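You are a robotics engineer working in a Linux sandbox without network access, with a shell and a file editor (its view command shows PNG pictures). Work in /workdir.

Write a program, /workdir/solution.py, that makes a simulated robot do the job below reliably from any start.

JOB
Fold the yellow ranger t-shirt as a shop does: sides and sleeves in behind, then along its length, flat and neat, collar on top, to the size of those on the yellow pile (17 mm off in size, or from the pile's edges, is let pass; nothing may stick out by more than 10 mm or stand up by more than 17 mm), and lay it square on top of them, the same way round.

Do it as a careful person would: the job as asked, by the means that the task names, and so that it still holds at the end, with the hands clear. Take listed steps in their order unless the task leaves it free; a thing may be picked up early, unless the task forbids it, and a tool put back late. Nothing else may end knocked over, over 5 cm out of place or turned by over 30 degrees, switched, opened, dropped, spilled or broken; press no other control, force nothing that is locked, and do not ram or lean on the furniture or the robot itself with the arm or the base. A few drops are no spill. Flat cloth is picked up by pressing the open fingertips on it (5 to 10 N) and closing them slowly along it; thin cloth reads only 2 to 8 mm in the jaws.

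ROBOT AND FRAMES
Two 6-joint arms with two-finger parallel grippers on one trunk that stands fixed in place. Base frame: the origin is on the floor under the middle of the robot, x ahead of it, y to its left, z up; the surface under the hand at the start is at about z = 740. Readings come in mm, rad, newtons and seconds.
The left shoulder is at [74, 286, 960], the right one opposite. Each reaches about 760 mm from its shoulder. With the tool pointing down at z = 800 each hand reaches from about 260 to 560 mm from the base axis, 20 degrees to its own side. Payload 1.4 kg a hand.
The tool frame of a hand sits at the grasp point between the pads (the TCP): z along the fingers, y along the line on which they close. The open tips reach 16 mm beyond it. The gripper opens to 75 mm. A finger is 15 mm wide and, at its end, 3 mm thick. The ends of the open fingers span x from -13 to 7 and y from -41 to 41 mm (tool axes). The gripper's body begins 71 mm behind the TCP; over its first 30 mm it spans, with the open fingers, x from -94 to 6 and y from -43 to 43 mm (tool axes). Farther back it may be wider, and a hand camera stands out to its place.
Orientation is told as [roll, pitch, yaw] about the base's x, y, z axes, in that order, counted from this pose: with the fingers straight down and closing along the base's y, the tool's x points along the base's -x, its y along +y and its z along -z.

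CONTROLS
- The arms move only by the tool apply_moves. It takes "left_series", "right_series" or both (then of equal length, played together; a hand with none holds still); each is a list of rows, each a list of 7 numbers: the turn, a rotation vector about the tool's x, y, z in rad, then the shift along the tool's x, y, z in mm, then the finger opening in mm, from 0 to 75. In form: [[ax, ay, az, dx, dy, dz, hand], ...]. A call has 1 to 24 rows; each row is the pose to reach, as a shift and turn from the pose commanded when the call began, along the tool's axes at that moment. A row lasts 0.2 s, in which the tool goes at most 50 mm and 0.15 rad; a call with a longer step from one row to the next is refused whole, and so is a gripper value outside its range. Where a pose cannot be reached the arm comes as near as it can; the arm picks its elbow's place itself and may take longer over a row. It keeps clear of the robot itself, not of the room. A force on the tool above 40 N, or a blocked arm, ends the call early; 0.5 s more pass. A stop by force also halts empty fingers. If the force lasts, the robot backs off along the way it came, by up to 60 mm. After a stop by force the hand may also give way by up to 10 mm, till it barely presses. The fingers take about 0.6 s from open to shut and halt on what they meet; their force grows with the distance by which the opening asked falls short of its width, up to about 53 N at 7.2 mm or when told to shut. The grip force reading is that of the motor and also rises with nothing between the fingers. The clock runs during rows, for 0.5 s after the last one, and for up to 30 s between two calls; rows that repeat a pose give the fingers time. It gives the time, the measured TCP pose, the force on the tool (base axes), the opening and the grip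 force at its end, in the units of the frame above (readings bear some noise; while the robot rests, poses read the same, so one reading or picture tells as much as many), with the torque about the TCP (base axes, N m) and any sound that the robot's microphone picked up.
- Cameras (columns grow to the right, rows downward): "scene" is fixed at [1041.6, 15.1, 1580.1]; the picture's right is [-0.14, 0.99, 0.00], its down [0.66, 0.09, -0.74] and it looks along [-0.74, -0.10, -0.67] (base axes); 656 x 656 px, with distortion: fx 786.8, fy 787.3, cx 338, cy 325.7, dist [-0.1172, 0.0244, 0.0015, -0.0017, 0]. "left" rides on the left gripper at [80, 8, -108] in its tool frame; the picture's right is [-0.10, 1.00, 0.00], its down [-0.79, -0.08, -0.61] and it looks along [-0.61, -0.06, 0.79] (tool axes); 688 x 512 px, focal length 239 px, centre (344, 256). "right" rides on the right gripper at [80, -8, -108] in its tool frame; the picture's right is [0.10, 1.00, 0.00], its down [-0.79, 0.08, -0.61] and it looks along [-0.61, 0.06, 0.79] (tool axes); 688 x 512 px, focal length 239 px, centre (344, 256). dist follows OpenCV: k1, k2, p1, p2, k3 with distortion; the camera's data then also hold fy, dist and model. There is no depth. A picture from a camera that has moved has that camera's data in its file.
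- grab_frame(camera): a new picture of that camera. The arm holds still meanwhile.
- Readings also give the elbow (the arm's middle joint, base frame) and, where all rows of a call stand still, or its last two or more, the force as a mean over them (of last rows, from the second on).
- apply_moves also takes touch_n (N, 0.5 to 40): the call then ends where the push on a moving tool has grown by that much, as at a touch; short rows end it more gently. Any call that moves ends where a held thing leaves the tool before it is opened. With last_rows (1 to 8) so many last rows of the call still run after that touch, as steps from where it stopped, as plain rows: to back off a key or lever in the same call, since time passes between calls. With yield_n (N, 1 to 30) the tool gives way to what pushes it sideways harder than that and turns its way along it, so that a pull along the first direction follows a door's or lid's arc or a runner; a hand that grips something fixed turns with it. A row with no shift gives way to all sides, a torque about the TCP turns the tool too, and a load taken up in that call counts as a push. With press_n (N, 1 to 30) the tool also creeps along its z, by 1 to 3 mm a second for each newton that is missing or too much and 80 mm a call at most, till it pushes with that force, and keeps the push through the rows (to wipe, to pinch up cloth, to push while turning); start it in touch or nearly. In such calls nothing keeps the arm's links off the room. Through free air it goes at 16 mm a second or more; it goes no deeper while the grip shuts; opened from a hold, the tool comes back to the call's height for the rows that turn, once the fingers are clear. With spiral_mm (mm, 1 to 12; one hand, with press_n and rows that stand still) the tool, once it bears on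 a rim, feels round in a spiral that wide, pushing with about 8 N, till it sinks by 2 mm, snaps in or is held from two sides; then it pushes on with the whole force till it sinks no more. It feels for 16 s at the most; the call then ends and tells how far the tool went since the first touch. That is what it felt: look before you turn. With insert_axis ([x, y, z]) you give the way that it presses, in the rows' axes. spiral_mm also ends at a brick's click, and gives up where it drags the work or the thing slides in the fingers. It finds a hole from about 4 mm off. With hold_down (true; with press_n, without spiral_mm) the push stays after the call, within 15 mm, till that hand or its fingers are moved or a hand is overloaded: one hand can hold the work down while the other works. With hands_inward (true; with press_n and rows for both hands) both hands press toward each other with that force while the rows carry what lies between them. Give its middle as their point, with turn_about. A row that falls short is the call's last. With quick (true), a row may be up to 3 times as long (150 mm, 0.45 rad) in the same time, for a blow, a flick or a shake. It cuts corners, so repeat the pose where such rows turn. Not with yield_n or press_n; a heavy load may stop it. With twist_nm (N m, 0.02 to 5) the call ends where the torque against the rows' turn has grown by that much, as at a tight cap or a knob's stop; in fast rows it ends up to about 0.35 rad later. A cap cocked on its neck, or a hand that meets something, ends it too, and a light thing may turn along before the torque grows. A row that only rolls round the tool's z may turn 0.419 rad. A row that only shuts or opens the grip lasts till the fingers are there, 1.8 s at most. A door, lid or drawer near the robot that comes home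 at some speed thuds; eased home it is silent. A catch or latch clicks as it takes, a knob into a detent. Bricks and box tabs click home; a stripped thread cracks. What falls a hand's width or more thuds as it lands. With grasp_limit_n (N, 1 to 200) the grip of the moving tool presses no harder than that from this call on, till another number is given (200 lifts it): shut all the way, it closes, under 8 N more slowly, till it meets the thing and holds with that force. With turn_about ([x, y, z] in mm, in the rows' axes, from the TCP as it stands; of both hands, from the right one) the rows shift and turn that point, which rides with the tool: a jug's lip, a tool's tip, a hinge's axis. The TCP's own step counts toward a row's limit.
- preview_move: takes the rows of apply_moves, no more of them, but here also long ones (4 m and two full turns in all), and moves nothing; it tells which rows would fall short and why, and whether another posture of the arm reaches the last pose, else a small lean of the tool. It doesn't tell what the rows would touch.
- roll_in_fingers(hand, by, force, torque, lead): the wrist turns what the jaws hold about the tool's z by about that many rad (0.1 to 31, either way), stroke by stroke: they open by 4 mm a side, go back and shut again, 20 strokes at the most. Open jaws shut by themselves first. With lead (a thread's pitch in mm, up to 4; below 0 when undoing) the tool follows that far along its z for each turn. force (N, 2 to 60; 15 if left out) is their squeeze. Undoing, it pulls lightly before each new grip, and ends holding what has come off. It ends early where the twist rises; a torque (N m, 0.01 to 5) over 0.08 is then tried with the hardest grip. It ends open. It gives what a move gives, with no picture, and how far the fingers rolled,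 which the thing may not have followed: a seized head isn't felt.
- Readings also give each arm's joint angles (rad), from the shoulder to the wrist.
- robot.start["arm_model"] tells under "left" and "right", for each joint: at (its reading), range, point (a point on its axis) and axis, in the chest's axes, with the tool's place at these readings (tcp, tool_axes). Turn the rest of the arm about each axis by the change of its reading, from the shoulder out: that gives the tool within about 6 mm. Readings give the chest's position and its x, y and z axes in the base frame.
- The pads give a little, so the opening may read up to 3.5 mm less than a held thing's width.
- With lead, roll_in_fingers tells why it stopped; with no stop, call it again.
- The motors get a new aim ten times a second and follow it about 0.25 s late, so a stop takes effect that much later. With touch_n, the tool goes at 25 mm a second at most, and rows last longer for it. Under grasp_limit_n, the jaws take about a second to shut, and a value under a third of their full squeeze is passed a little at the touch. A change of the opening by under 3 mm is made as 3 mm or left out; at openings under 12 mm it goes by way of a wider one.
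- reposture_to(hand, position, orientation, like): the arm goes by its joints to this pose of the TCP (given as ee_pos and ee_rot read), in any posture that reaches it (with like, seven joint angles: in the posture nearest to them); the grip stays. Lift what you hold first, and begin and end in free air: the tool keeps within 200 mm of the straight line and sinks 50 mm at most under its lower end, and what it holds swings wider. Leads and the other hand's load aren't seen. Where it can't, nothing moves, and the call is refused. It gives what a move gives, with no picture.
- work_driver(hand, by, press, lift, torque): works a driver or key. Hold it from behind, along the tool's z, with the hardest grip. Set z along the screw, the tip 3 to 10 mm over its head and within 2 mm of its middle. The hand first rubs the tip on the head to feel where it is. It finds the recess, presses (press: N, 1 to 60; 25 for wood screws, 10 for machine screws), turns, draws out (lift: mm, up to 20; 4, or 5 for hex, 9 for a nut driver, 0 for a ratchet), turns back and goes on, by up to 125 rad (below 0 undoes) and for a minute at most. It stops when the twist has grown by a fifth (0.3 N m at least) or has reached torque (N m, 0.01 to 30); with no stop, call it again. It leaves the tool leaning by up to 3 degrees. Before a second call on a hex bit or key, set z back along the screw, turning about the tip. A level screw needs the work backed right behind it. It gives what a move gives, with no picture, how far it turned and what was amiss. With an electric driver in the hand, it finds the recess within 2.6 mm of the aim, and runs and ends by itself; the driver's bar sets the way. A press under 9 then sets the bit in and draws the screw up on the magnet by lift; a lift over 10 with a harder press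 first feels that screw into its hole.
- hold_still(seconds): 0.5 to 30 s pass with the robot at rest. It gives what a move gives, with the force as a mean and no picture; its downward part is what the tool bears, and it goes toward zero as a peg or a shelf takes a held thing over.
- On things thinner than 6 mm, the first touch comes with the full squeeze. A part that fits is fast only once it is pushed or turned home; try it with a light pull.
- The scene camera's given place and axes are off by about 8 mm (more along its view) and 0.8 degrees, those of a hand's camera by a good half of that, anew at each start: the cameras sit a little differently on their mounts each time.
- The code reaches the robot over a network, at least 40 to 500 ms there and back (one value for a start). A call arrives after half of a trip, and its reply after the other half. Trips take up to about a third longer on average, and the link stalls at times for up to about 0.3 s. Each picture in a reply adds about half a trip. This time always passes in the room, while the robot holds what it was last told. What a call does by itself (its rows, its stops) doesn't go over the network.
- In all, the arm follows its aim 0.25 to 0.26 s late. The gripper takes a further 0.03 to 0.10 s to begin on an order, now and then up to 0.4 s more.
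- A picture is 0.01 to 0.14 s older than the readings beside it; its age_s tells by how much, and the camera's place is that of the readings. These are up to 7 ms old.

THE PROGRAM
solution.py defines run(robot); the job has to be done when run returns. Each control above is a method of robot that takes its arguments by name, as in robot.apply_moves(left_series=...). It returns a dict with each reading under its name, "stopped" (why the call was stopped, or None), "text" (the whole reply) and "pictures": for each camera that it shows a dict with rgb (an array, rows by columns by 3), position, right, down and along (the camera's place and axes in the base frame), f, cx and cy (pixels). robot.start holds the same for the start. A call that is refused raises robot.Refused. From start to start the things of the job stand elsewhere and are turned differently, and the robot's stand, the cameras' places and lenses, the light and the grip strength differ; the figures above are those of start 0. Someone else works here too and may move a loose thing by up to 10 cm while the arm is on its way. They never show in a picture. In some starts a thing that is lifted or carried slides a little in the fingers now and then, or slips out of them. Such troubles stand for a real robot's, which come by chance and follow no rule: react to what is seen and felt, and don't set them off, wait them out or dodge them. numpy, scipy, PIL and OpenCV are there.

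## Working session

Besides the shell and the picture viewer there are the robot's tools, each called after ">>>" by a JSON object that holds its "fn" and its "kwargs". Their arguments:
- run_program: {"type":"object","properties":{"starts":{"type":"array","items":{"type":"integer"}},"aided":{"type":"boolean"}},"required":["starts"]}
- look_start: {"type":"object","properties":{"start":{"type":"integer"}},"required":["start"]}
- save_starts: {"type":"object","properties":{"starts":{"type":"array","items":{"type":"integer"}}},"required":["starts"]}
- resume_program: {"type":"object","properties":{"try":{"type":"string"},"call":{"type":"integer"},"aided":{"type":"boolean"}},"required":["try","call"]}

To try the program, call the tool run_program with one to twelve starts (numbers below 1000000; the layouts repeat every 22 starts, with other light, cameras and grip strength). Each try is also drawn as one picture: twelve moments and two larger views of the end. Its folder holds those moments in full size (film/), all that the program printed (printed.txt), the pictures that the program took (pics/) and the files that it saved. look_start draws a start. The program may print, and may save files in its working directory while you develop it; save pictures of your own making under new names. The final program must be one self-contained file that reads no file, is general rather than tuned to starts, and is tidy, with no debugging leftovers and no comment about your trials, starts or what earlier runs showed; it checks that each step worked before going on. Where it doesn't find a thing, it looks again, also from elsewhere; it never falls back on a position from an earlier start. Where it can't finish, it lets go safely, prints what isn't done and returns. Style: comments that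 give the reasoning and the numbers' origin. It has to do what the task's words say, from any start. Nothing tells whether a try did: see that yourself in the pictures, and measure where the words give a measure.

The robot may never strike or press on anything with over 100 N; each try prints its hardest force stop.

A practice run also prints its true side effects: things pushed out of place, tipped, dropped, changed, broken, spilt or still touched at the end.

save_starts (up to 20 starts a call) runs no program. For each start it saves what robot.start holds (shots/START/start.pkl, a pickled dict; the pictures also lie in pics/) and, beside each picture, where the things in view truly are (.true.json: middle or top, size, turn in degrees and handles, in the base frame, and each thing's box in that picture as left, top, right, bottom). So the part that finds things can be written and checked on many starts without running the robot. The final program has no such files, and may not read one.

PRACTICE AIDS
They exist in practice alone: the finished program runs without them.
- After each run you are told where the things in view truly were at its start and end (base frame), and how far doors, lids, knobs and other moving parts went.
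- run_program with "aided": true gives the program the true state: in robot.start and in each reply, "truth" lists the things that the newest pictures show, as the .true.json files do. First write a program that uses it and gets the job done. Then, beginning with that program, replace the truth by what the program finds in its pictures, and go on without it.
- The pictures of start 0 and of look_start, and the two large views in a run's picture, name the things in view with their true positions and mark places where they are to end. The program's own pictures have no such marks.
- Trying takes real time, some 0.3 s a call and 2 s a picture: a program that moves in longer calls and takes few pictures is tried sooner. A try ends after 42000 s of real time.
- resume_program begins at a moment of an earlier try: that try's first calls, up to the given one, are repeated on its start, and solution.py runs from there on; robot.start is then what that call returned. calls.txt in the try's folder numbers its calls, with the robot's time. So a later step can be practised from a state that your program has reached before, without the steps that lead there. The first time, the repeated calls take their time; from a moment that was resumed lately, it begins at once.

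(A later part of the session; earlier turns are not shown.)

```bash
cd /workdir; cat src/d_job.py
```

```text
# ----------------------------------------------------------------------- job

class Job:
    def __init__(self, robot):
        self.rig = Rig(robot)
        self.first_views = [View(hand, robot.start['pictures'][hand.name]) for hand in self.rig.hands]
        self.pile = None

    # ---- finding things

    def find_shirt(self):
        """Find the spread shirt, and calibrate both hands on it."""
        rig = self.rig
        guess = SPREAD.search(self.first_views, TABLE)[0].at(220, 0)
        for spot in (np.clip(guess, (380, -200), (540, 200)), (450, 0), (450, 200), (450, -200)):
            for hand in rig.hands:
                hand.recalibrate(NO_ERROR)
            views = [rig.look(hand, np.array(spot, float), rad(-75 * hand.side)) for hand in rig.hands]
            shirt, score = SPREAD.search(views, TABLE)
            D.say('search', shirt, score)  #dev
            if score < 0.5:
                continue
            shirt = calibrate(views, shirt)
            # Views from several sides and heights tell the joints' offsets apart.
            for hand in rig.hands[::-1]:
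                for a, b, yaw, distance in ((200, 0, 45, 440), (60, 120, 10, 270), (320, 150, -60, 270)):
                    views.append(rig.look(hand, shirt.at(a, b * hand.side), rad(yaw * hand.side), distance))
            shirt = calibrate(views, shirt)
            outlines = [view.outline(TABLE)[:2] for view in views]
            seen = SPREAD.fit(shirt, *map(np.vstack, zip(*outlines)), reach=())[1]
            # A view that disagrees means that the shirt was moved meanwhile.
            agree = min(SPREAD.agreement(shirt, *outline) for outline in outlines)
            D.say('shirt', shirt, 'seen', seen, 'agree', agree)  #dev
            if seen > 0.85 and agree > 0.6:
                self.shirt, self.views = shirt, views
                return
        raise Failed('the spread shirt was not found')

    def find_pile(self, taken):
        """Find the pile and the way its collars point; taken outlines other cloth."""
        views, z = self.first_views + self.views, PILE_TOP - 12
        spot = self.pile.middle if self.pile else ON_PILE.search(views, z, [taken])[0].origin
        for spot, yaw in ((spot, 0), (spot, -50), ((400, -450), 50), ((400, -650), 0)):
            view = self.rig.look(self.rig.right, np.array(spot, float), rad(yaw), 380, z)
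            rough, score = ON_PILE.search([view], z, [taken])
            if score > 0.5 and norm(rough.origin - spot) > 40:
                view = self.rig.look(self.rig.right, rough.origin, rad(yaw), 380, z)
                rough, score = ON_PILE.search([view], z, [taken])
            frog = view.print_middle(rough.origin, PILE_TOP)
            D.say('pile search', rough, score, frog)  #dev
            if score < 0.6 or frog is None:
                continue
            points, normals, _ = view.outline(z)
            near = (abs(rough.local(points)) < 140).all(1) & ((normals * (points - rough.origin)).sum(1) > 50)
            # The print lies 30 mm from the middle, away from the collar.
            pile = Oblong(points[near], normals[near], rough.angle)
            pile = Oblong(points[near], normals[near], bearing(pile.middle - frog))
            D.say('pile', pile, pile.local(frog).round())  #dev
            if (abs([pile.length, pile.width] - FOLDED) < 30).all():
                self.pile = pile
                return
        raise Failed('the pile was not found')

    def cloth_seen(self, xy, z, yaw, reach):
        """Edge points and normals of the shirt round a place, from a new picture."""
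        view = self.rig.look(self.rig.right, xy, yaw, 440, z)
        points, normals, _ = view.outline(z)
        off_pile = np.ones(len(points), bool)
        for height in (TABLE, (TABLE + PILE_TOP) / 2, PILE_TOP):
            q = self.pile.local(view.on_plane(view.edge, height)) - [FOLDED[0] / 2, 0]
            off_pile &= (abs(q) > FOLDED / 2 + 15).any(1)
        keep = off_pile & (norm(points - xy) < reach)
        return points[keep], normals[keep]

    # ---- folding

    def fold_line(self, side):
        """The least awkward grips on one side's fold line: their strain, side, and a station for each hand."""
        rig, shirt = self.rig, self.shirt
        total, grips = 0, {}
        # Each hand grips as near its end of the line, as square to it and as upright as it can.
        for hand, places in zip((rig.right, rig.left)[::side], ((40, 50, 60, 70), (380, 365, 350, 335))):
            options = []
            for a, twist, lean in product(places, rad([0, 15, 30]), rad(np.arange(-24, 41, 4))):
                yaw = shirt.angle + side * twist
                k = np.r_[shirt.at(a, side * FOLD_LINE), TABLE, yaw, lean * unit(yaw)]
                beyond = -min(0, hand.slack(k), hand.clearance(moved(k, z=-25)))
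                options.append((abs(a - places[0]) / 100 + twist + 2 * lean**2 + 20 * beyond, k))
            strain, grips[hand] = min(options, key=lambda option: option[0])
            total += strain
        return total, side, grips

    def pinch_up(self, grips, opening, anchor=np.zeros(2), least=2.4):
        """Pinch, and try again wider and harder with a hand that has too little in its jaws."""
        for more in range(4):
            self.rig.pinch(grips, opening + 3 * more, anchor, press=7 + more)
            grips = {hand: k for hand, k in grips.items() if hand.gap < least}
            if not grips:
                return
            self.rig.play({hand: [(hand.key, opening)] * 2 for hand in grips})
        raise Failed('the fingers got no hold of the cloth')

    def turn_over(self):
        """Pick the shirt up along one fold line and lay it down on its face: that side ends behind."""
        rig, shirt = self.rig, self.shirt
        _, side, grips = min(map(self.fold_line, (1, -1)))
        self.side = side
        self.hem_hand, self.collar_hand = hem_hand, collar_hand = grips
        D.say('side', side, [(shirt.local(k[:2]).round(), np.degrees(k[3:]).round()) for k in grips.values()])  #dev
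        aside = {hem_hand: side * shirt.v * rad(35), collar_hand: 0}
        rig.park(collar_hand)
        for hand, k in grips.items():
            rig.jump(hand, hand.station(k[:2], TABLE + 60, k[3], k[4:]))
            self.pinch_up({hand: k}, 46)
            if hand is hem_hand:
                # The near hand leans out of the way of the other arm.
                rig.go({hand: [hand.station(hand.key[:2], TABLE + 15, k[3], k[4:] + aside[hand])]})
        a_hem, a_collar = (shirt.local(k[:2])[0] for k in grips.values())
        half, middle = (a_collar - a_hem) / 2, (grips[hem_hand][:2] + grips[collar_hand][:2]) / 2
        # The shirt is laid across the table, where both hands reach all of it.
        pile_edge = max(self.pile.at(a, FOLDED[1] / 2)[1] for a in (0, FOLDED[0]))
        self.work_y = max(0, pile_edge + 272)
        angle = rad(80) * side
        laid = Frame(np.array([490, self.work_y + 5]) - 215 * unit(angle), angle)
        back, inward = side * laid.v, -side * shirt.v
        end = laid.at(a_hem + half, 0) - back * (FOLD_LINE - 23)
        hang = end + 380 * back

        def both(steps):
            ways = {hem_hand: [], collar_hand: []}
            for xy, share, height in steps:
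                yaw = shirt.angle + share * (angle - shirt.angle)
                for hand, end_a in ((hem_hand, -half), (collar_hand, half)):
                    lean = (grips[hand][4:] + aside[hand]) * (1 - share) * (hand is hem_hand)
                    ways[hand].append(hand.station(xy + end_a * unit(yaw), TABLE + height,
                                                   grips[hand][3] + yaw - shirt.angle, lean))
            return ways

        rig.go(both([(middle + 10 * inward, 0, 50), (middle + 40 * inward, 0.15, 180),
                     ((middle + hang) / 2 + 25 * inward, 0.55, 310), (hang, 1, 365)]), speed=170, dwell=2)
        D.say('held', hem_hand.gap, collar_hand.gap)  #dev
        rig.go(both([(hang + (end + 15 * back - hang) * s, 1, 10 + 310 * (1 - s)) for s in (.1, .25, .5, .75, 1)]
                    + [(end, 1, 3)]))
        rig.release(rig.hands, -back, sweep=12)
        self.shirt = laid

    def fold_second_side(self):
        """Fold the near side and its sleeve over the back, to the width of the pile's shirts."""
        rig, side = self.rig, self.side
        points, normals = self.cloth_seen(self.shirt.at(215, 140 * side), TABLE + 2, self.shirt.angle - side * np.pi / 2, 400)
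        D.name('S')  #dev
        open_half = side * self.shirt.local(points)[:, 1] > -45
        shirt, seen = SPREAD.fit(self.shirt, points[open_half], normals[open_half])
        q, n = shirt.local(points) * [1, side], shirt.local(normals + shirt.origin) * [1, side]
        first = [-np.median(q[(abs(q[:, 0] - a) < 50) & (n[:, 1] < -0.7) & (q[:, 1] < 0), 1]) for a in (70, 340)]
        sleeve = q[(abs(q[:, 0] - 340) < 60) & (q[:, 1] < 300)]
        tip = sleeve[sleeve[:, 1] > sleeve[:, 1].max() - 4].mean(0)
        D.say('after S', shirt, 'seen', seen, 'first', np.round(first), 'tip', tip.round())  #dev
        if seen < 0.3 or tip[1] < 215 or not all(65 < b < 120 for b in first):
            raise Failed('the shirt did not come to lie flat on its face')
        out = side * shirt.v
        folds = np.clip(FOLDED[1] - np.array(first) + [-1, 2], 84, 110)
        edges = {self.hem_hand: shirt.at(35, side * 166), self.collar_hand: shirt.at(tip[0] - 10, side * (tip[1] - 8))}
        held, yaws = {}, {self.hem_hand: shirt.angle, self.collar_hand: shirt.angle - side * np.pi}
        rig.bring({hand: hand.station(edge - 10 * out, TABLE + 60, yaws[hand]) for hand, edge in edges.items()})
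        for hand, edge in edges.items():
            offset = rig.view(hand).edge_beyond(edge, out, TABLE)
            D.say('edge', hand.name, offset)  #dev
            # No more than 30 mm of the edge go into the jaws: so short a piece springs flat again.
            held[hand] = edge + ((offset or 0) - 30) * out
            self.pinch_up({hand: hand.station(held[hand] + 20 * out, TABLE, yaws[hand], level=True)}, 40, -out, least=1.5)
        ways = {}
        for (hand, xy), fold, rest in zip(held.items(), folds, (4, 9)):
            a, b = shirt.local(xy) * [1, side]
            radius = b - fold
            ways[hand] = [hand.station(shirt.at(a, side * (fold + radius * np.cos(np.pi * s) + 4 * s)),
                                       TABLE + rest * s + (0.6 * radius + 8) * np.sin(np.pi * s), yaws[hand])
                          for s in np.linspace(0.2, 1, 8)]
        rig.go(ways, speed=120)
        rig.release(rig.hands, -out, sweep=22)
        self.shirt = shirt

    def measure_strip(self, expected):
        strip = Oblong(*self.cloth_seen(expected.at(215, 0), TABLE + 5, (expected.angle - rad(30)) % np.pi - rad(60), 300), expected.angle)
        D.say('strip', strip, [(round(strip.side_at(a, 1)), round(strip.side_at(a, -1))) for a in (40, 215, 380)])  #dev
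        return strip

    def swing_round(self):
        """Slide the strip round under two fingertips, till the collar points at the robot."""
        rig, side = self.rig, self.side
        strip = self.measure_strip(self.shirt)
        D.name('B')  #dev
        angle = rad(186) * side
        goal = np.array([460, max(-35 * side, self.work_y - 22 if self.work_y else -35)])

        def ends(s, heights):
            now = Frame(strip.at(215, 0) * (1 - s) + goal * s, strip.angle + (angle - strip.angle) * s)
            stretch = 4 * min(4 * s, 1)
            collar, hem = self.collar_hand, self.hem_hand
            return {collar: collar.station(now.at(160 + stretch, 0), heights[collar], now.angle - side * np.pi,
                                           (0, -side * rad(15) * s)),
                    hem: hem.station(now.at(-180 - stretch, 0), heights[hem],
                                     strip.angle - side * np.pi / 2 + (angle - strip.angle) * 0.7 * s)}

        stations = ends(0, {self.collar_hand: TABLE + 6, self.hem_hand: TABLE + 2})
        rig.bring({hand: moved(k, z=60) for hand, k in stations.items()})
        heights = rig.touch_down(stations, load=10, opening=13)
        steps = [ends(s, heights) for s in np.linspace(0.1, 1, 10)]
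        rig.go({hand: [step[hand] for step in steps] for hand in rig.hands}, speed=120)
        rig.go({hand: [hand.station(hand.key[:2], hand.key[2] + 70, hand.key[3], hand.key[4:])] for hand in rig.hands})
        angle -= rad(10) * side
        self.shirt = Frame(goal - 215 * unit(angle), angle)

    def fold_in_half(self):
        """Take the shoulders and lay them over onto the hem."""
        rig = self.rig
        strip = self.measure_strip(self.shirt)
        D.name('R')  #dev
        ahead = wrap(strip.angle - np.pi)
        grabbed, inset, lift, pull, height, rest, tilt, sweep, dip, over, wider = D.var('H', (34, 22, 170, 50, 130, 18, 30, 22, 4, 12, 6))
        across = {hand: -hand.side * (np.clip(abs(strip.side_at(380, -hand.side)), strip.width / 2 - 8, 100) - inset) for hand in rig.hands}

        def station(hand, a, z, level=False, wider=0, tilt=0):
            # The hands stand side by side only if they lean apart.
            return hand.station(strip.at(a, across[hand] - wider * hand.side), z, ahead - hand.side * np.pi / 2,
                                hand.side * strip.v * rad(33) + strip.u * rad(tilt), level)

        held, empty = {}, rig.hands
        rig.bring({hand: station(hand, 425, TABLE + 60, wider=20) for hand in rig.hands})
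        # One fingertip lands on the shoulder, the other on the table, some 5 mm lower.
        # The hand's true tilt is known to a few degrees only, so further tries vary it.
        for dip, depth in ((dip, grabbed), (2, 42), (10, 36), (5, 48)):
            for hand in empty:
                offset = rig.view(hand).edge_beyond(strip.at(425, across[hand]), strip.u, TABLE + 2)
                D.say('edge', hand.name, offset)  #dev
                held[hand] = 425 + (offset or 0) - depth
            rig.pinch({hand: station(hand, held[hand] + 20, TABLE + 1, level=True, tilt=-dip) for hand in empty}, 40, -strip.u)
            empty = [hand for hand in empty if hand.gap < 1.5]
            if not empty:
                break
            rig.play({hand: [(hand.key, 40)] * 2 for hand in empty})
            rig.go({hand: [moved(hand.key, z=30), station(hand, 425, TABLE + 60, wider=20)] for hand in empty})
        else:
            raise Failed('the fingers got no hold of the shoulders')
        # Lifting draws the strip nearer, so that the hem comes well within reach.
        rig.go({hand: [station(hand, a + da, TABLE + z, wider=wider) for da, z in (
            (0.3 * pull, 0.5 * lift), (pull, lift), (-60, (lift + height) / 2), (-130, height))] for hand, a in held.items()}, speed=120)
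        drawn = [rig.view(hand).edge_beyond(strip.at(70, 0), -strip.u, TABLE, reach=90) for hand in rig.hands]
        D.name('halfH')  #dev
        D.say('drawn', drawn)  #dev
        hem = 70 - np.mean([x for x in drawn if x is not None] or [70 - pull - 0.4 * lift])
        ways = {}
        for hand, a in held.items():
            end = hem + 414 - over - a
            ways[hand] = [station(hand, a, TABLE + z, wider=wider, tilt=tilt * share) for a, z, share in (
                (end + 70, 0.75 * height, 0.3), (end + 15, 0.3 * height + 14, 0.8), (end, rest, 1))]
        rig.go(ways, speed=120)
        D.shot(rig, 'laid', 'scene')  #dev
        rig.release(rig.hands, -strip.u, sweep=sweep, opening=30)
        self.shirt = Frame(strip.at(hem + 220, 0), ahead)

    def measure_packet(self):
        packet = Oblong(*self.cloth_seen(self.shirt.at(110, 0), TABLE + 10, rad(30), 220), self.shirt.angle)
        D.say('packet', packet)  #dev
        return packet

    # ---- onto the pile

    def off_pile(self, points):
        """How far points lie outside the pile's outline."""
        return norm(np.maximum(abs(self.pile.local(points) - [FOLDED[0] / 2, 0]) - FOLDED / 2, 0))

    def headroom(self, hand, k):
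        """How far the hand's body and camera stay above the table and the pile, less a margin."""
        p, R = pose_of(k)
        points = p + HAND_CORNERS @ R.T
        ground = np.clip(PILE_TOP - 2 * np.maximum(self.off_pile(points[:, :2]) - 20, 0), TABLE, None)
        return (points[:, 2] - ground).min() - 8

    def choose_hitch(self, packet, ground, goal, places):
        """The hitch that the arm reaches at the start and at the goal; places gives (cost, place) to choose from."""
        hand, options = self.rig.right, []
        for (cost, place), inward, roll, lean in product(places, rad(np.arange(-20, 81, 10)), rad([0, 15]), rad([45, 35, 25])):
            hitch = Hitch(packet, place, inward, roll, lean)
            if hitch.depth > 62:
                continue
            start, away = packet.world(hitch.outside(24)), goal.world(hitch.outside(28))
            ks = [hitch.jaws(start, ground + z, packet.angle, 60, SCOOP_LEAN) for z in (-10, 60)] + [
                hitch.jaws(goal.world(place), PILE_TOP + 12, goal.angle), hitch.jaws(away, PILE_TOP + 15, goal.angle, 38)]
            ease = min(self.headroom(hand, moved(ks[0], z=10)) / 200, *(min(hand.slack(k), hand.clearance(k)) for k in ks))
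            options.append((cost - 10 * min(ease, 0) + 0.3 * (abs(inward - hitch.off - 0.05) + roll) - 0.5 * lean, ease, hitch))
        _, ease, hitch = min(options, key=lambda option: option[0])
        D.say('OPT', hitch.place.round(), np.degrees([hitch.off, hitch.inward, hitch.roll, hitch.lean]).round(), round(ease, 2))  #dev
        return hitch

    def scoop(self, hitch, packet, ground, room=24):
        """Slide the lower finger under the packet's edge, from room mm before it, and shut the jaws on all layers."""
        rig, hand = self.rig, self.rig.right
        start, end = packet.world(hitch.outside(room)), packet.world(hitch.place)

        def at(xy, z, opening=60):
            return hand.within_reach(hitch.jaws(xy, z, packet.angle, opening, SCOOP_LEAN))

        rig.jump(hand, at(start, ground + 60))
        z = rig.touch_down({hand: at(start, ground)}, load=0, opening=60, depth=12 if ground == TABLE else 9)[hand] - at(start, 0)[2]
        D.say('TOUCH', round(z - ground, 1))  #dev
        rig.skim(hand, at(start, z + 2), at(end, z + 2))
        rig.play({hand: [(at(end, z - 3 + (60 - width) * 0.1, width), width) for width in (50, 40, 30, 18, 0, 0)]})
        D.say('PINCH right T op 60 gap', hand.gap)  #dev
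        D.say('TIP', hand.where()[:3].round(), 'plan', end.round())  #dev

    def towing(self, hitch, pivot, trail, lift):
        """The station that holds the packet taut, with its pivot there and in the direction trail from the hand."""
        hand = self.rig.right
        gap = self.off_pile(pivot - unit(trail) * (hitch.length - 25))
        z = max(PILE_TOP + lift - 0.7 * max(gap - 30, 0), TABLE + 40)
        ground = PILE_TOP - min(0.7 * self.off_pile(pivot), 60)
        reach = hitch.length - D.K * (z - ground - 15)
        k = hand.within_reach(hitch.jaws(pivot - unit(trail) * reach, z, trail - hitch.off, lean=None if gap < 30 else rad(45)))
        return moved(k, z=max(0, -self.headroom(hand, k)))

    def swing(self, hitch, pivot, start, end, lift):
        return [self.towing(hitch, pivot, trail, lift) for trail in np.linspace(start, end, 2 + int(abs(end - start) / 0.2))[1:]]

    def lay_down(self, hitch, goal):
        """Lower the held edge onto the pile, open the jaws and draw the lower finger out."""
        rig, hand = self.rig, self.rig.right
        k, end = hand.key, goal.world(hitch.place)
        rig.go({hand: [hand.within_reach(hitch.jaws(k[:2] + (end - k[:2]) * s, k[2] + (PILE_TOP + 12 - k[2]) * z, goal.angle))
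                       for s, z in ((0.55, 0.4), (0.9, 0.75), (1, 1))]}, speed=100)
        self.watch('down'); D.say('TIP', hand.where()[:3].round(), 'plan', end.round(), 'gap', hand.gap)  #dev
        k, inward = hand.key, unit(goal.angle + hitch.inward)
        up = pose_of(k)[1][:, 1]
        wide = moved(k, 14 * up[:2], 14 * up[2])
        rig.play({hand: [(moved(k, 6 * up[:2], 6 * up[2]), 22), (wide, 38), (wide, 38)]})
        rig.go({hand: [hand.station(wide[:2] - inward * (hitch.depth + back), wide[2] + z, wide[3], wide[4:] * share)
                       for back, z, share in ((20 - hitch.depth, 0, 1), (10, 3, 1), (28, 10, 1), (30, 50, .7), (15, 100, .4))]},
               speed=120)

    def watch(self, name):
        rig, hand, pile = self.rig, self.rig.left, self.pile
        if name == 'bare':
            sight, options = np.array([-np.sin(rad(11)), 0, np.cos(rad(11))]), []
            for distance, tilt, swing, roll in product(range(400, 800, 30), np.arange(0.1, 1.1, 0.05), rad([0, 10, 20, 30]), rad([-100, 100])):
                way = bearing(hand.outward(pile.middle)) - swing
                k = np.r_[0, 0, 0, way + roll, tilt * unit(way) - rad(11) * unit(way + roll)]
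                p, R = pose_of(k)
                k[:3] = np.r_[pile.middle, PILE_TOP] - distance * R @ sight - R @ hand.mount[0] - p
                if hand.slack(k) > 0.02 and norm(k[:2] - BASE['right']) > 280 and k[2] > 1000:
                    options.append((tilt + distance / 1500 - swing * 0.1, k, tilt, distance))
            _, self.lookout, tilt, distance = min(options, key=lambda o: o[0])
            D.say('LOOKOUT', self.lookout[:3].round(), np.degrees(self.lookout[3:]).round(), round(np.degrees(tilt)), distance)
            rig.park(rig.right)
        if norm((hand.key - self.lookout)[:3]) > 5:
            rig.jump(hand, self.lookout)
        if hand.opening < 75:
            rig.play({hand: [(hand.key, 75.0)] * 2})
        D.shot(rig, name, 'left')
        D.pics[-1][2].update(pile=dict(pile.__dict__), packet=dict(self.packet.__dict__), tip=rig.right.where()); D.name(name)

    def lay_on_pile(self):
        rig, hand = self.rig, self.rig.right
        self.find_pile(self.shirt.world(np.array([(-20, 120), (260, 120), (260, -120), (-20, -120)])))
        self.packet = packet = self.measure_packet(); pile = self.pile
        D.name('H')  #dev
        self.watch('bare'); rig.park(rig.left)
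        lift, lift1, longest, share, straight = D.var('T', (58, 75, 20, 1, 25))
        self.expected = self.goal = goal = Frame(pile.at((pile.length - packet.length) / 2, 0), pile.angle)
        hitch = self.choose_hitch(packet, TABLE, goal, [(0, np.array([38, max(packet.side_at(38, -1), -98) + 32]))])
        self.scoop(hitch, packet, TABLE)
        start, end, final = packet.world(hitch.pivot), goal.world(hitch.pivot), goal.angle + hitch.off
        bend = end + straight * unit(final)
        entry = final + share * (bearing(start - bend) - final)
        s = np.linspace(0, 1, 13)[:, None]
        for lead in range(longest, 19, -20):
            corner = bend + unit(entry) * min(lead, 0.55 * norm(start - bend))
            route = (1 - s)**2 * start + 2 * s * (1 - s) * corner + s**2 * bend
            trails = bearing(((1 - s) * (start - corner) + s * (corner - bend)).T)
            path = self.swing(hitch, start, packet.angle + hitch.off, trails[0], lift)
            path += [self.towing(hitch, pivot, trail, np.interp(norm(pivot - bend), (0, 100), (lift1, lift))) for pivot, trail in zip(route[1:], trails[1:])]
            rest = self.swing(hitch, bend, entry, final, lift1) + [self.towing(hitch, end, final, lift1)]
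            if min(map(hand.slack, path + rest)) > -0.02 and max(norm(k[4:]) for k in path + rest) < rad(55):
                break
        D.say('WAY', lead, 'turn', np.degrees([trails[0] - packet.angle - hitch.off, entry - trails[0], final - entry]).round(), 'lean', round(np.degrees(max(norm(k[4:]) for k in path))))
        path = [hand.within_reach(hitch.jaws(packet.world(hitch.place), TABLE + 25, packet.angle, 0, SCOOP_LEAN))] + path
        rig.go({hand: path}, speed=120)
        D.shot(rig, 'probe', 'right'); D.placed(packet, pile, goal, entry - hitch.off)
        rig.go({hand: rest}, speed=120)
        self.watch('up'); D.placed(packet, pile, goal)
        self.lay_down(hitch, goal)

    def measure_placed(self, name):
        pile, z, hand = self.pile, PILE_TOP + 14, self.rig.right
        self.rig.look(hand, pile.middle, pile.angle + rad(75), 370, z)
        D.pics[-1][2].update(pile=dict(pile.__dict__), packet=dict(self.packet.__dict__)); D.name(name)
        placed = D.placed(self.packet, pile, self.expected)
        D.say('placed', name, 'nose', self.goal.local(placed.origin).round(), 'turn', np.degrees(placed.angle - pile.angle).round(1), 'size', round(placed.length), round(placed.width))
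        return placed

    def square_up(self):
        rig, hand, pile = self.rig, self.rig.right, self.pile
        placed = self.measure_placed('one')
        spots = [(a, -78) for a in (150, 85, 25)] + [(a, 78) for a in (25, 85, 150)]
        stations = [moved(hand.station(placed.at(a, b), PILE_TOP + 62, pile.angle), z=-60) for a, b in spots]
        rig.jump(hand, moved(stations[0], z=60))
        rig.go({hand: [moved(k, z=z) for k in stations for z in (50, 20, -4, 20, 50)]}, opening=14, speed=120)
        self.measure_placed('end')


FRICTION_MIDDLE = np.array([122.0, -3])
SCOOP_LEAN = rad(55)


class Hitch:
    """A grip on all layers at the packet's edge, by which it is towed like a trailer."""

    def __init__(self, packet, place, inward, roll, lean):
        self.place, self.inward, self.roll, self.lean = place, inward, roll, lean
        arm = FRICTION_MIDDLE - place
        self.off, self.length = bearing(arm), 62 + norm(arm) / 2
        self.pivot = place + self.length * unit(self.off)
        self.depth = min(place[0] / np.cos(inward), (place[1] - packet.side_at(place[0], -1)) / max(np.sin(inward), 1e-3))

    def outside(self, room):
        return self.place - (self.depth + room) * unit(self.inward)

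    def jaws(self, xy, z, heading, opening=0, lean=None):
        """The station with the lower fingertip at xy, z, for a packet with that heading."""
        k = np.r_[xy, z, heading + self.inward - np.pi / 2 + self.roll, unit(heading + self.inward) * (lean or self.lean)]
        k[:3] += pose_of(k)[1][:, 1] * opening / 2
        return k


FOLD_LINE = 100


def run(robot):
    D.V = D.start // 22
    try:
        job, done = D.resume(robot)
        if not job:
            job = Job(robot)
            job.find_shirt()
            job.find_pile(job.shirt.world((SHIRT - [220, 0]) * 1.1 + [220, 0]))
        for step in STEPS[done:]:
            D.save(job, step)
            if step == D.var('STOP', 0):
                job.measure_packet(); D.name('H')
                break
            getattr(job, step)()
    except Exception as e:
        D.say(traceback.format_exc()); print('EXC', str(e)[:80])
```

```bash
cd /workdir; cat src/b_vision.py; sed -n '/^def run/,$p' src/push_test.py; diff src/push_test.py src/d_job.py | head -80
```

```text
# -------------------------------------------------------------------- vision

def colour_masks(rgb):
    """The smoothed picture, and where it shows cloth and bare table.

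    Yellow cloth and its green print lack blue, which tells them from the grey
    table in any light; orange wood lacks green as well."""
    image = cv2.GaussianBlur(rgb.astype(np.float32), (0, 0), 0.8) + 2
    r, g, b = np.moveaxis(image, 2, 0)
    cloth = (b < 0.62 * g) & (g > 0.66 * r) & (g > 30)
    cloth = cv2.morphologyEx(cloth.astype(np.uint8), cv2.MORPH_OPEN, np.ones((3, 3), np.uint8)) > 0
    bare = (b > 0.7 * g) & (g > 0.75 * np.median(g[cloth] if cloth.any() else g))
    return image, cloth, bare


def cloth_edges(image, cloth):
    """Sub-pixel points where cloth borders on bare table, and their outward normals."""
    contours, _ = cv2.findContours(cloth.astype(np.uint8), cv2.RETR_EXTERNAL, cv2.CHAIN_APPROX_NONE)
    steps = np.arange(-4, 4.1, 0.5)
    points, normals = [np.zeros((0, 2))], [np.zeros((0, 2))]
    for contour in contours:
        if cv2.contourArea(contour) < 300:
            continue
        line = ndimage.gaussian_filter1d(contour[:, 0].astype(float), 2, axis=0, mode='wrap')
        along = np.roll(line, -2, 0) - np.roll(line, 2, 0)
        out = along[:, ::-1] * [-1, 1] / (norm(along)[:, None] + 1e-9)
        probe = line[:, None] + steps[:, None] * out[:, None]
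        g, b = (ndimage.map_coordinates(image[..., c], [probe[..., 1], probe[..., 0]], order=1, mode='nearest')
                for c in (1, 2))
        yellow = g - b
        inner, outer = yellow[:, :3].mean(1), yellow[:, -3:].mean(1)
        # Outside must lie table, not the picture's border or a dark finger.
        good = (((probe > 1) & (probe < np.array(cloth.shape[::-1]) - 2)).all((1, 2))
                & (g[:, -1] > 0.62 * g[:, 0]) & (b[:, -1] > 0.66 * g[:, -1]) & (inner - outer > 12))
        share = np.clip((yellow - outer[:, None]) / (inner - outer + 1e-6)[:, None], 0, 1)
        points.append((line + (share.sum(1) * 0.5 - 3.8)[:, None] * out)[good])
        normals.append(out[good])
    return np.vstack(points), np.vstack(normals)


class View:
    """One picture of a hand camera, with what is needed to lay it onto a level plane."""

    def __init__(self, hand, picture):
        self.hand = hand
        self.focal, self.centre = picture['f'], np.array([picture['cx'], picture['cy']])
        place, axes = camera_pose(picture)
        R = axes @ hand.mount[1].T
        self.tool = (place - R @ hand.mount[0], R)
        self.joints = posture(hand.name, *self.tool)[2:]
        self.image, self.cloth, self.bare = colour_masks(picture['rgb'])
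        self.edge, self.outward = cloth_edges(self.image, self.cloth)

    def camera(self, error=None):
        """Place, axes and focal length of the camera, put right by the hand's errors."""
        e = self.hand.error if error is None else error
        p, R = displaced(*self.tool, *self.joints, e)
        return (p + R @ (self.hand.mount[0] + e[6:9]), R @ self.hand.mount[1] @ turn(e[9:12]),
                self.focal * (1 + e[12]))

    def on_plane(self, pixels, z, error=None):
        place, axes, focal = self.camera(error)
        rays = np.c_[(pixels - self.centre) / focal, np.ones(len(pixels))] @ axes.T
        return place[:2] + rays[:, :2] * ((z - place[2]) / np.minimum(rays[:, 2], -1e-3))[:, None]

    def pixels(self, xy, z):
        place, axes, focal = self.camera()
        q = (np.concatenate([xy, np.full_like(xy[..., :1], z)], -1) - place) @ axes
        return q[..., :2] / np.maximum(q[..., 2:], 1) * focal + self.centre

    def sample(self, layer, xy, z):
        at = self.pixels(xy, z).astype(np.float32)
        return cv2.remap(layer.astype(np.float32), at[..., 0], at[..., 1], cv2.INTER_LINEAR)

    def outline(self, z):
        """The cloth's edge on the plane z: points, outward normals and a pixel's size in mm."""
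        points = self.on_plane(self.edge, z)
        along = self.on_plane(self.edge + self.outward[:, ::-1] * [-1, 1], z) - points
        out = self.on_plane(self.edge + self.outward, z) - points
        normals = along[:, ::-1] * [-1, 1] / (norm(along)[:, None] + 1e-9)
        size = (normals * out).sum(1)
        return points, normals * np.sign(size)[:, None], np.abs(size)

    def edge_beyond(self, xy, outward, z, reach=30):
        """How far the cloth's edge lies from a point in the direction outward, or None."""
        points, normals, _ = self.outline(z)
        ahead, aside = Frame(xy, bearing(outward)).local(points).T
        near = (abs(ahead) < reach) & (abs(aside) < 7) & (normals @ outward > 0.3)
        return float(np.median(ahead[near])) if near.sum() >= 4 else None

    def print_middle(self, xy, z):
        """The middle of the green print within a folded shirt's reach of a point, or None."""
        grid = xy + 2.0 * np.stack(np.mgrid[-70:71, -70:71], -1)
        green = self.sample(self.cloth & (self.image[..., 1] > 1.1 * self.image[..., 0]), grid, z) > 0.5
        return grid[green].mean(0) if green.sum() > 150 else None

    def fingertips(self):
        """Pixels of the two wide-open fingertips, or None."""
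        light = self.image[..., :2].max(2)
        tips = []
        for x, y in np.round(self.tip_pixels(NO_ERROR)).astype(int):
            patch = light[y - 22:y + 40, x - 25:x + 26]
            dark, bright = np.percentile(patch, [8, 70])
            labels, count = ndimage.label(patch < dark + 0.35 * (bright - dark))
            if bright < 1.4 * dark or not labels[-1].any():
                return None
            rows, columns = np.nonzero(labels == np.bincount(labels[-1][labels[-1] > 0]).argmax())
            if rows.min() == 0:
                return None
            tips.append([x - 25 + columns[rows <= rows.min() + 2].mean(), y - 22 + rows.min()])
        return np.array(tips)

    def tip_pixels(self, error):
        q = (OPEN_TIPS - self.hand.mount[0] - error[6:9]) @ (self.hand.mount[1] @ turn(error[9:12]))
        return q[:, :2] / q[:, 2:] * self.focal * (1 + error[12]) + self.centre


# The corners of the open fingertips that stand highest in the picture, in tool axes.
OPEN_TIPS = np.array([[3.0, -39.3, 16], [3.0, 39.3, 16]])

# Spread of a hand's errors: six joint offsets, the camera's shift and turn on its
# mount, its focal length, and a shift of the whole arm. They follow the stated
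# tolerances: degrees in the wrist, millimetres and half a degree for the camera.
ERROR_SPREAD = np.r_[rad([0.8, 0.4, 0.5, 2.7, 1.5, 2.4]), 3, 3, 6, rad([0.3] * 3), 0.01, 2, 4, 2]
NO_ERROR = np.zeros(len(ERROR_SPREAD))


def camera_pose(picture):
    u, _, vt = np.linalg.svd(np.array([picture['right'], picture['down'], picture['along']]).T)
    return np.array(picture['position'], float), u @ vt


class Template:
    """An outline, clockwise seen from above, as dense points with outward normals."""

    def __init__(self, corners):
        points, normals = [], []
        for a, b in zip(corners, np.roll(corners, -1, 0)):
            count = max(1, int(norm(b - a)))
            points.append(a + ((np.arange(count) + 0.5) / count)[:, None] * (b - a))
            normals.append(np.tile(perp(b - a) / norm(b - a), (count, 1)))
        self.corners, self.points, self.normals = corners, np.vstack(points), np.vstack(normals)
        # Normals count in the match, so that an edge is not taken for the one that faces it.
        self.tree = cKDTree(np.c_[self.points, 15 * self.normals])

    def match(self, frame, points, normals):
        """For edge points: the distance to the outline, and its nearest points and normals."""
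        distance, index = self.tree.query(np.c_[frame.local(points), 15 * frame.local(normals + frame.origin)])
        return distance, self.points[index], self.normals[index]

    def fit(self, frame, points, normals, reach=(60, 40, 25, 15, 12, 12)):
        """Pull the frame onto the edge points; also gives the share of the outline that is seen there."""
        for limit in reach:
            distance, near, facing = self.match(frame, points, normals)
            use = distance < limit
            if use.sum() < 30:
                return frame, 0.0
            q, n = frame.local(points[use]), facing[use]
            gap = ((q - near[use]) * n).sum(1)
            weight = 1 / np.sqrt(1 + (4 * gap / limit)**2)
            lever = (q[:, 0] * n[:, 1] - q[:, 1] * n[:, 0]) / 200
            A = np.c_[n, lever] * weight[:, None]
            da, db, swing = np.linalg.solve(A.T @ A + 0.3 * np.eye(3), A.T @ (gap * weight))
            frame = Frame(frame.at(da, db), frame.angle + swing / 200)
        return frame, float(np.mean(cKDTree(frame.local(points)).query(self.points)[0] < 8))

    def agreement(self, frame, points, normals):
        """The share of the edge points near the outline that lie right on it."""
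        distance = self.match(frame, points, normals)[0]
        return float(np.sum(distance < 10) / max(np.sum(distance < 40), 30))

    def search(self, views, z, ignore=()):
        """The frame in which the outline best covers cloth and is ringed by table; and a score, 1 at best."""
        cell, corner, size = 8.0, np.array([-200.0, -1100]), 93
        grid = corner + cell * np.stack(np.mgrid[:170, :250], -1)
        evidence = np.zeros(grid.shape[:2], np.float32)
        for view in views:
            evidence += view.sample(view.cloth.astype(int) - view.bare, grid, z)
        evidence = np.clip(evidence, -1, 1)
        for polygon in ignore:
            cv2.fillPoly(evidence, [np.round((polygon - corner) / cell)[:, ::-1].astype(np.int32)], 0)
        middle, best = self.points.mean(0), (-1, None)
        for angle in rad(np.arange(-180, 180, 6)):
            inside = np.zeros((size, size), np.float32)
            polygon = Frame((size // 2, size // 2), angle).world((self.corners - middle) / cell)
            cv2.fillPoly(inside, [np.round(polygon[:, ::-1]).astype(np.int32)], 1)
            kernel = 2 * inside - cv2.dilate(inside, np.ones((9, 9), np.uint8))
            score = cv2.filter2D(evidence, -1, kernel, borderType=cv2.BORDER_CONSTANT) / np.abs(kernel).sum()
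            i = np.unravel_index(score.argmax(), score.shape)
            if score[i] > best[0]:
                best = (score[i], Frame(Frame(grid[i], angle).at(*-middle), angle))
        return best[1], float(best[0])


def calibrate(views, shirt):
    """Fit the shirt's frame and both hands' errors to all pictures of the spread shirt.

    The readings are off by degrees, which is centimetres on the table. The shirt is
    a flat target of known outline, and the fingertips show how each camera is mounted."""
    hands = list({view.hand.name: view.hand for view in views}.values())
    tips = [view.fingertips() for view in views]
    for limit in (70, 35, 18, 12):
        matches = []
        for view in views:
            points, normals, size = (x[::3] for x in view.outline(TABLE))
            distance, near, facing = SPREAD.match(shirt, points, normals)
            use = (distance < limit) & (size < 8)
            matches.append((view.edge[::3][use], near[use], facing[use], size[use]))

        def unpack(x):
            return Frame(x[:2], x[2] / 200), {h.name: e * ERROR_SPREAD for h, e in zip(hands, x[3:].reshape(len(hands), -1))}

        def residuals(x):
            frame, errors = unpack(x)
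            parts = []
            for view, tip, (pixels, near, facing, size) in zip(views, tips, matches):
                error = errors[view.hand.name]
                gap = ((frame.local(view.on_plane(pixels, TABLE, error)) - near) * facing).sum(1) / (size + 0.7)
                # Neighbouring edge points share their errors, hence the small weight.
                parts.append(0.4 * gap / (1 + (8 * gap / limit)**2)**0.25)
                if tip is not None:
                    parts.append(np.tanh((view.tip_pixels(error) - tip).ravel() / 15) * 7)
            return np.concatenate(parts + [x[3:]])

        x = np.r_[shirt.origin, shirt.angle * 200, np.concatenate([h.error / ERROR_SPREAD for h in hands])]
        shirt, errors = unpack(least_squares(residuals, x, max_nfev=6).x)
        for hand in hands:
            hand.recalibrate(errors[hand.name])
    return shirt


class Oblong(Frame):
    """A roughly oblong outline. The frame sits in the middle of its rear edge."""

    def __init__(self, points, normals, angle):
        # Four times the normals' direction is the same on all four sides.
        angle += np.angle(np.exp(4j * (np.arctan2(normals[:, 1], normals[:, 0]) - angle)).sum()) / 4
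        for _ in range(3):
            frame = Frame((0, 0), angle)
            q, n = frame.local(points), frame.local(normals)
            sides = [q[n @ facing > 0.8] for facing in ((-1, 0), (1, 0), (0, 1), (0, -1))]
            if min(map(len, sides)) < 15:
                raise Failed('the cloth does not show four edges')
            slopes = [theilslopes(*side[::max(1, len(side) // 60)].T[::-1])[0] for side in sides[2:]]
            angle += np.mean(slopes)
        rear, front, left, right = (np.median(side[:, i // 2]) for i, side in enumerate(sides))
        super().__init__(frame.at(rear, (left + right) / 2), frame.angle)
        self.length, self.width = front - rear, left - right
        self.points, self.normals = self.local(points), n
        self.middle = self.at(self.length / 2, 0)

    def side_at(self, a, side):
        """Where the left (side 1) or the right (side -1) edge runs at a."""
        near = (abs(self.points[:, 0] - a) < 30) & (side * self.normals[:, 1] > 0.7)
        return np.median(self.points[near, 1]) if near.sum() > 4 else side * self.width / 2

    def __repr__(self): return Frame.__repr__(self) + ' %.0f x %.0f' % (self.length, self.width)  #dev


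SPREAD = Template(SHIRT)
ON_PILE = Template(np.array([(-1, 1), (1, 1), (1, -1), (-1, -1)]) * FOLDED / 2)


def run(robot):
    D.V = D.start // 22
    try:
        job = Job(robot); rig = job.rig; hand = rig.right
        job.find_shirt()
        job.find_pile(job.shirt.world((SHIRT - [220, 0]) * 1.1 + [220, 0]))
        def show(name):
            r = robot.grab_frame(camera='right'); D.keep(rig, hand, r, name)
            P = sorted([t for t in r['truth'] if 'folded' in t['name']], key=lambda t: -t['centre'][2])
            f = Frame(P[-1]['centre'][:2], rad(P[-1]['yaw'] + 90))
            D.say('PILE', name, f, [(f.local(np.array(t['centre'][:2])).round().tolist(), t['yaw'] - P[-1]['yaw']) for t in P[:-1]])
            return Frame(P[0]['centre'][:2], rad(P[0]['yaw'] + 90))
        pile = job.pile; f0 = f = show('start'); shift = pile.middle - f.origin
        load, speed, opening = D.var('P', 0)
        for i, way in enumerate(([-20, 130], [20, -130], [-20, 130])):
            xy = f.origin + shift; yaw = bearing(hand.outward(xy))
            at = lambda xy, z: hand.station(xy, z, yaw, level=True)
            rig.jump(hand, at(xy, PILE_TOP + 50))
            z = rig.touch_down({hand: at(xy, PILE_TOP)}, load=load, opening=opening, depth=10)[hand]
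            rig.go({hand: [at(xy + np.array(way) * s, z) for s in (.25, .5, .75, 1)]}, speed=speed)
            rig.go({hand: [moved(hand.where(), z=5), moved(hand.where(), z=60)]})
            rig.look(hand, xy + way, 0, 380, PILE_TOP); f = show('drag%d' % i)
        # back by a push on the bottom shirt's left side
        xy = f.at(0, 120) + shift; yaw = f.angle + np.pi / 2
        if hand.slack(np.r_[xy, TABLE + 8, yaw, -f.v * rad(25)]) < hand.slack(np.r_[xy, TABLE + 8, yaw - np.pi, -f.v * rad(40)]): yaw -= np.pi; tilt = 45
        else: tilt = 25
        D.say('PUSH', np.degrees(yaw), tilt)
        at = lambda xy, z: hand.station(xy, z, yaw, -f.v * rad(tilt), level=True)
        rig.jump(hand, at(xy, TABLE + 100))
        rig.go({hand: [at(xy, TABLE + 8)]}, opening=75)
        rig.go({hand: [at(xy - f.v * d, TABLE + 8) for d in (50, 100, 150)]}, speed=60)
        rig.go({hand: [at(xy - f.v * 130, TABLE + 12), at(xy - f.v * 120, TABLE + 110)]})
        rig.look(hand, f.origin - f.v * 125, 0, 380, PILE_TOP); f = show('push')
    except Exception as e:
        D.say(traceback.format_exc()); print('EXC', str(e)[:80])
437d436
< 
441,470c440,450
<         job = Job(robot); rig = job.rig; hand = rig.right
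<         job.find_shirt()
<         job.find_pile(job.shirt.world((SHIRT - [220, 0]) * 1.1 + [220, 0]))
<         def show(name):
<             r = robot.grab_frame(camera='right'); D.keep(rig, hand, r, name)
<             P = sorted([t for t in r['truth'] if 'folded' in t['name']], key=lambda t: -t['centre'][2])
<             f = Frame(P[-1]['centre'][:2], rad(P[-1]['yaw'] + 90))
<             D.say('PILE', name, f, [(f.local(np.array(t['centre'][:2])).round().tolist(), t['yaw'] - P[-1]['yaw']) for t in P[:-1]])
<             return Frame(P[0]['centre'][:2], rad(P[0]['yaw'] + 90))
<         pile = job.pile; f0 = f = show('start'); shift = pile.middle - f.origin
<         load, speed, opening = D.var('P', 0)
<         for i, way in enumerate(([-20, 130], [20, -130], [-20, 130])):
<             xy = f.origin + shift; yaw = bearing(hand.outward(xy))
<             at = lambda xy, z: hand.station(xy, z, yaw, level=True)
<             rig.jump(hand, at(xy, PILE_TOP + 50))
<             z = rig.touch_down({hand: at(xy, PILE_TOP)}, load=load, opening=opening, depth=10)[hand]
<             rig.go({hand: [at(xy + np.array(way) * s, z) for s in (.25, .5, .75, 1)]}, speed=speed)
<             rig.go({hand: [moved(hand.where(), z=5), moved(hand.where(), z=60)]})
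<             rig.look(hand, xy + way, 0, 380, PILE_TOP); f = show('drag%d' % i)
<         # back by a push on the bottom shirt's left side
<         xy = f.at(0, 120) + shift; yaw = f.angle + np.pi / 2
<         if hand.slack(np.r_[xy, TABLE + 8, yaw, -f.v * rad(25)]) < hand.slack(np.r_[xy, TABLE + 8, yaw - np.pi, -f.v * rad(40)]): yaw -= np.pi; tilt = 45
<         else: tilt = 25
<         D.say('PUSH', np.degrees(yaw), tilt)
<         at = lambda xy, z: hand.station(xy, z, yaw, -f.v * rad(tilt), level=True)
<         rig.jump(hand, at(xy, TABLE + 100))
<         rig.go({hand: [at(xy, TABLE + 8)]}, opening=75)
<         rig.go({hand: [at(xy - f.v * d, TABLE + 8) for d in (50, 100, 150)]}, speed=60)
<         rig.go({hand: [at(xy - f.v * 130, TABLE + 12), at(xy - f.v * 120, TABLE + 110)]})
<         rig.look(hand, f.origin - f.v * 125, 0, 380, PILE_TOP); f = show('push')
---
>         job, done = D.resume(robot)
>         if not job:
>             job = Job(robot)
>             job.find_shirt()
>             job.find_pile(job.shirt.world((SHIRT - [220, 0]) * 1.1 + [220, 0]))
>         for step in STEPS[done:]:
>             D.save(job, step)
>             if step == D.var('STOP', 0):
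>                 job.measure_packet(); D.name('H')
>                 break
>             getattr(job, step)()
```

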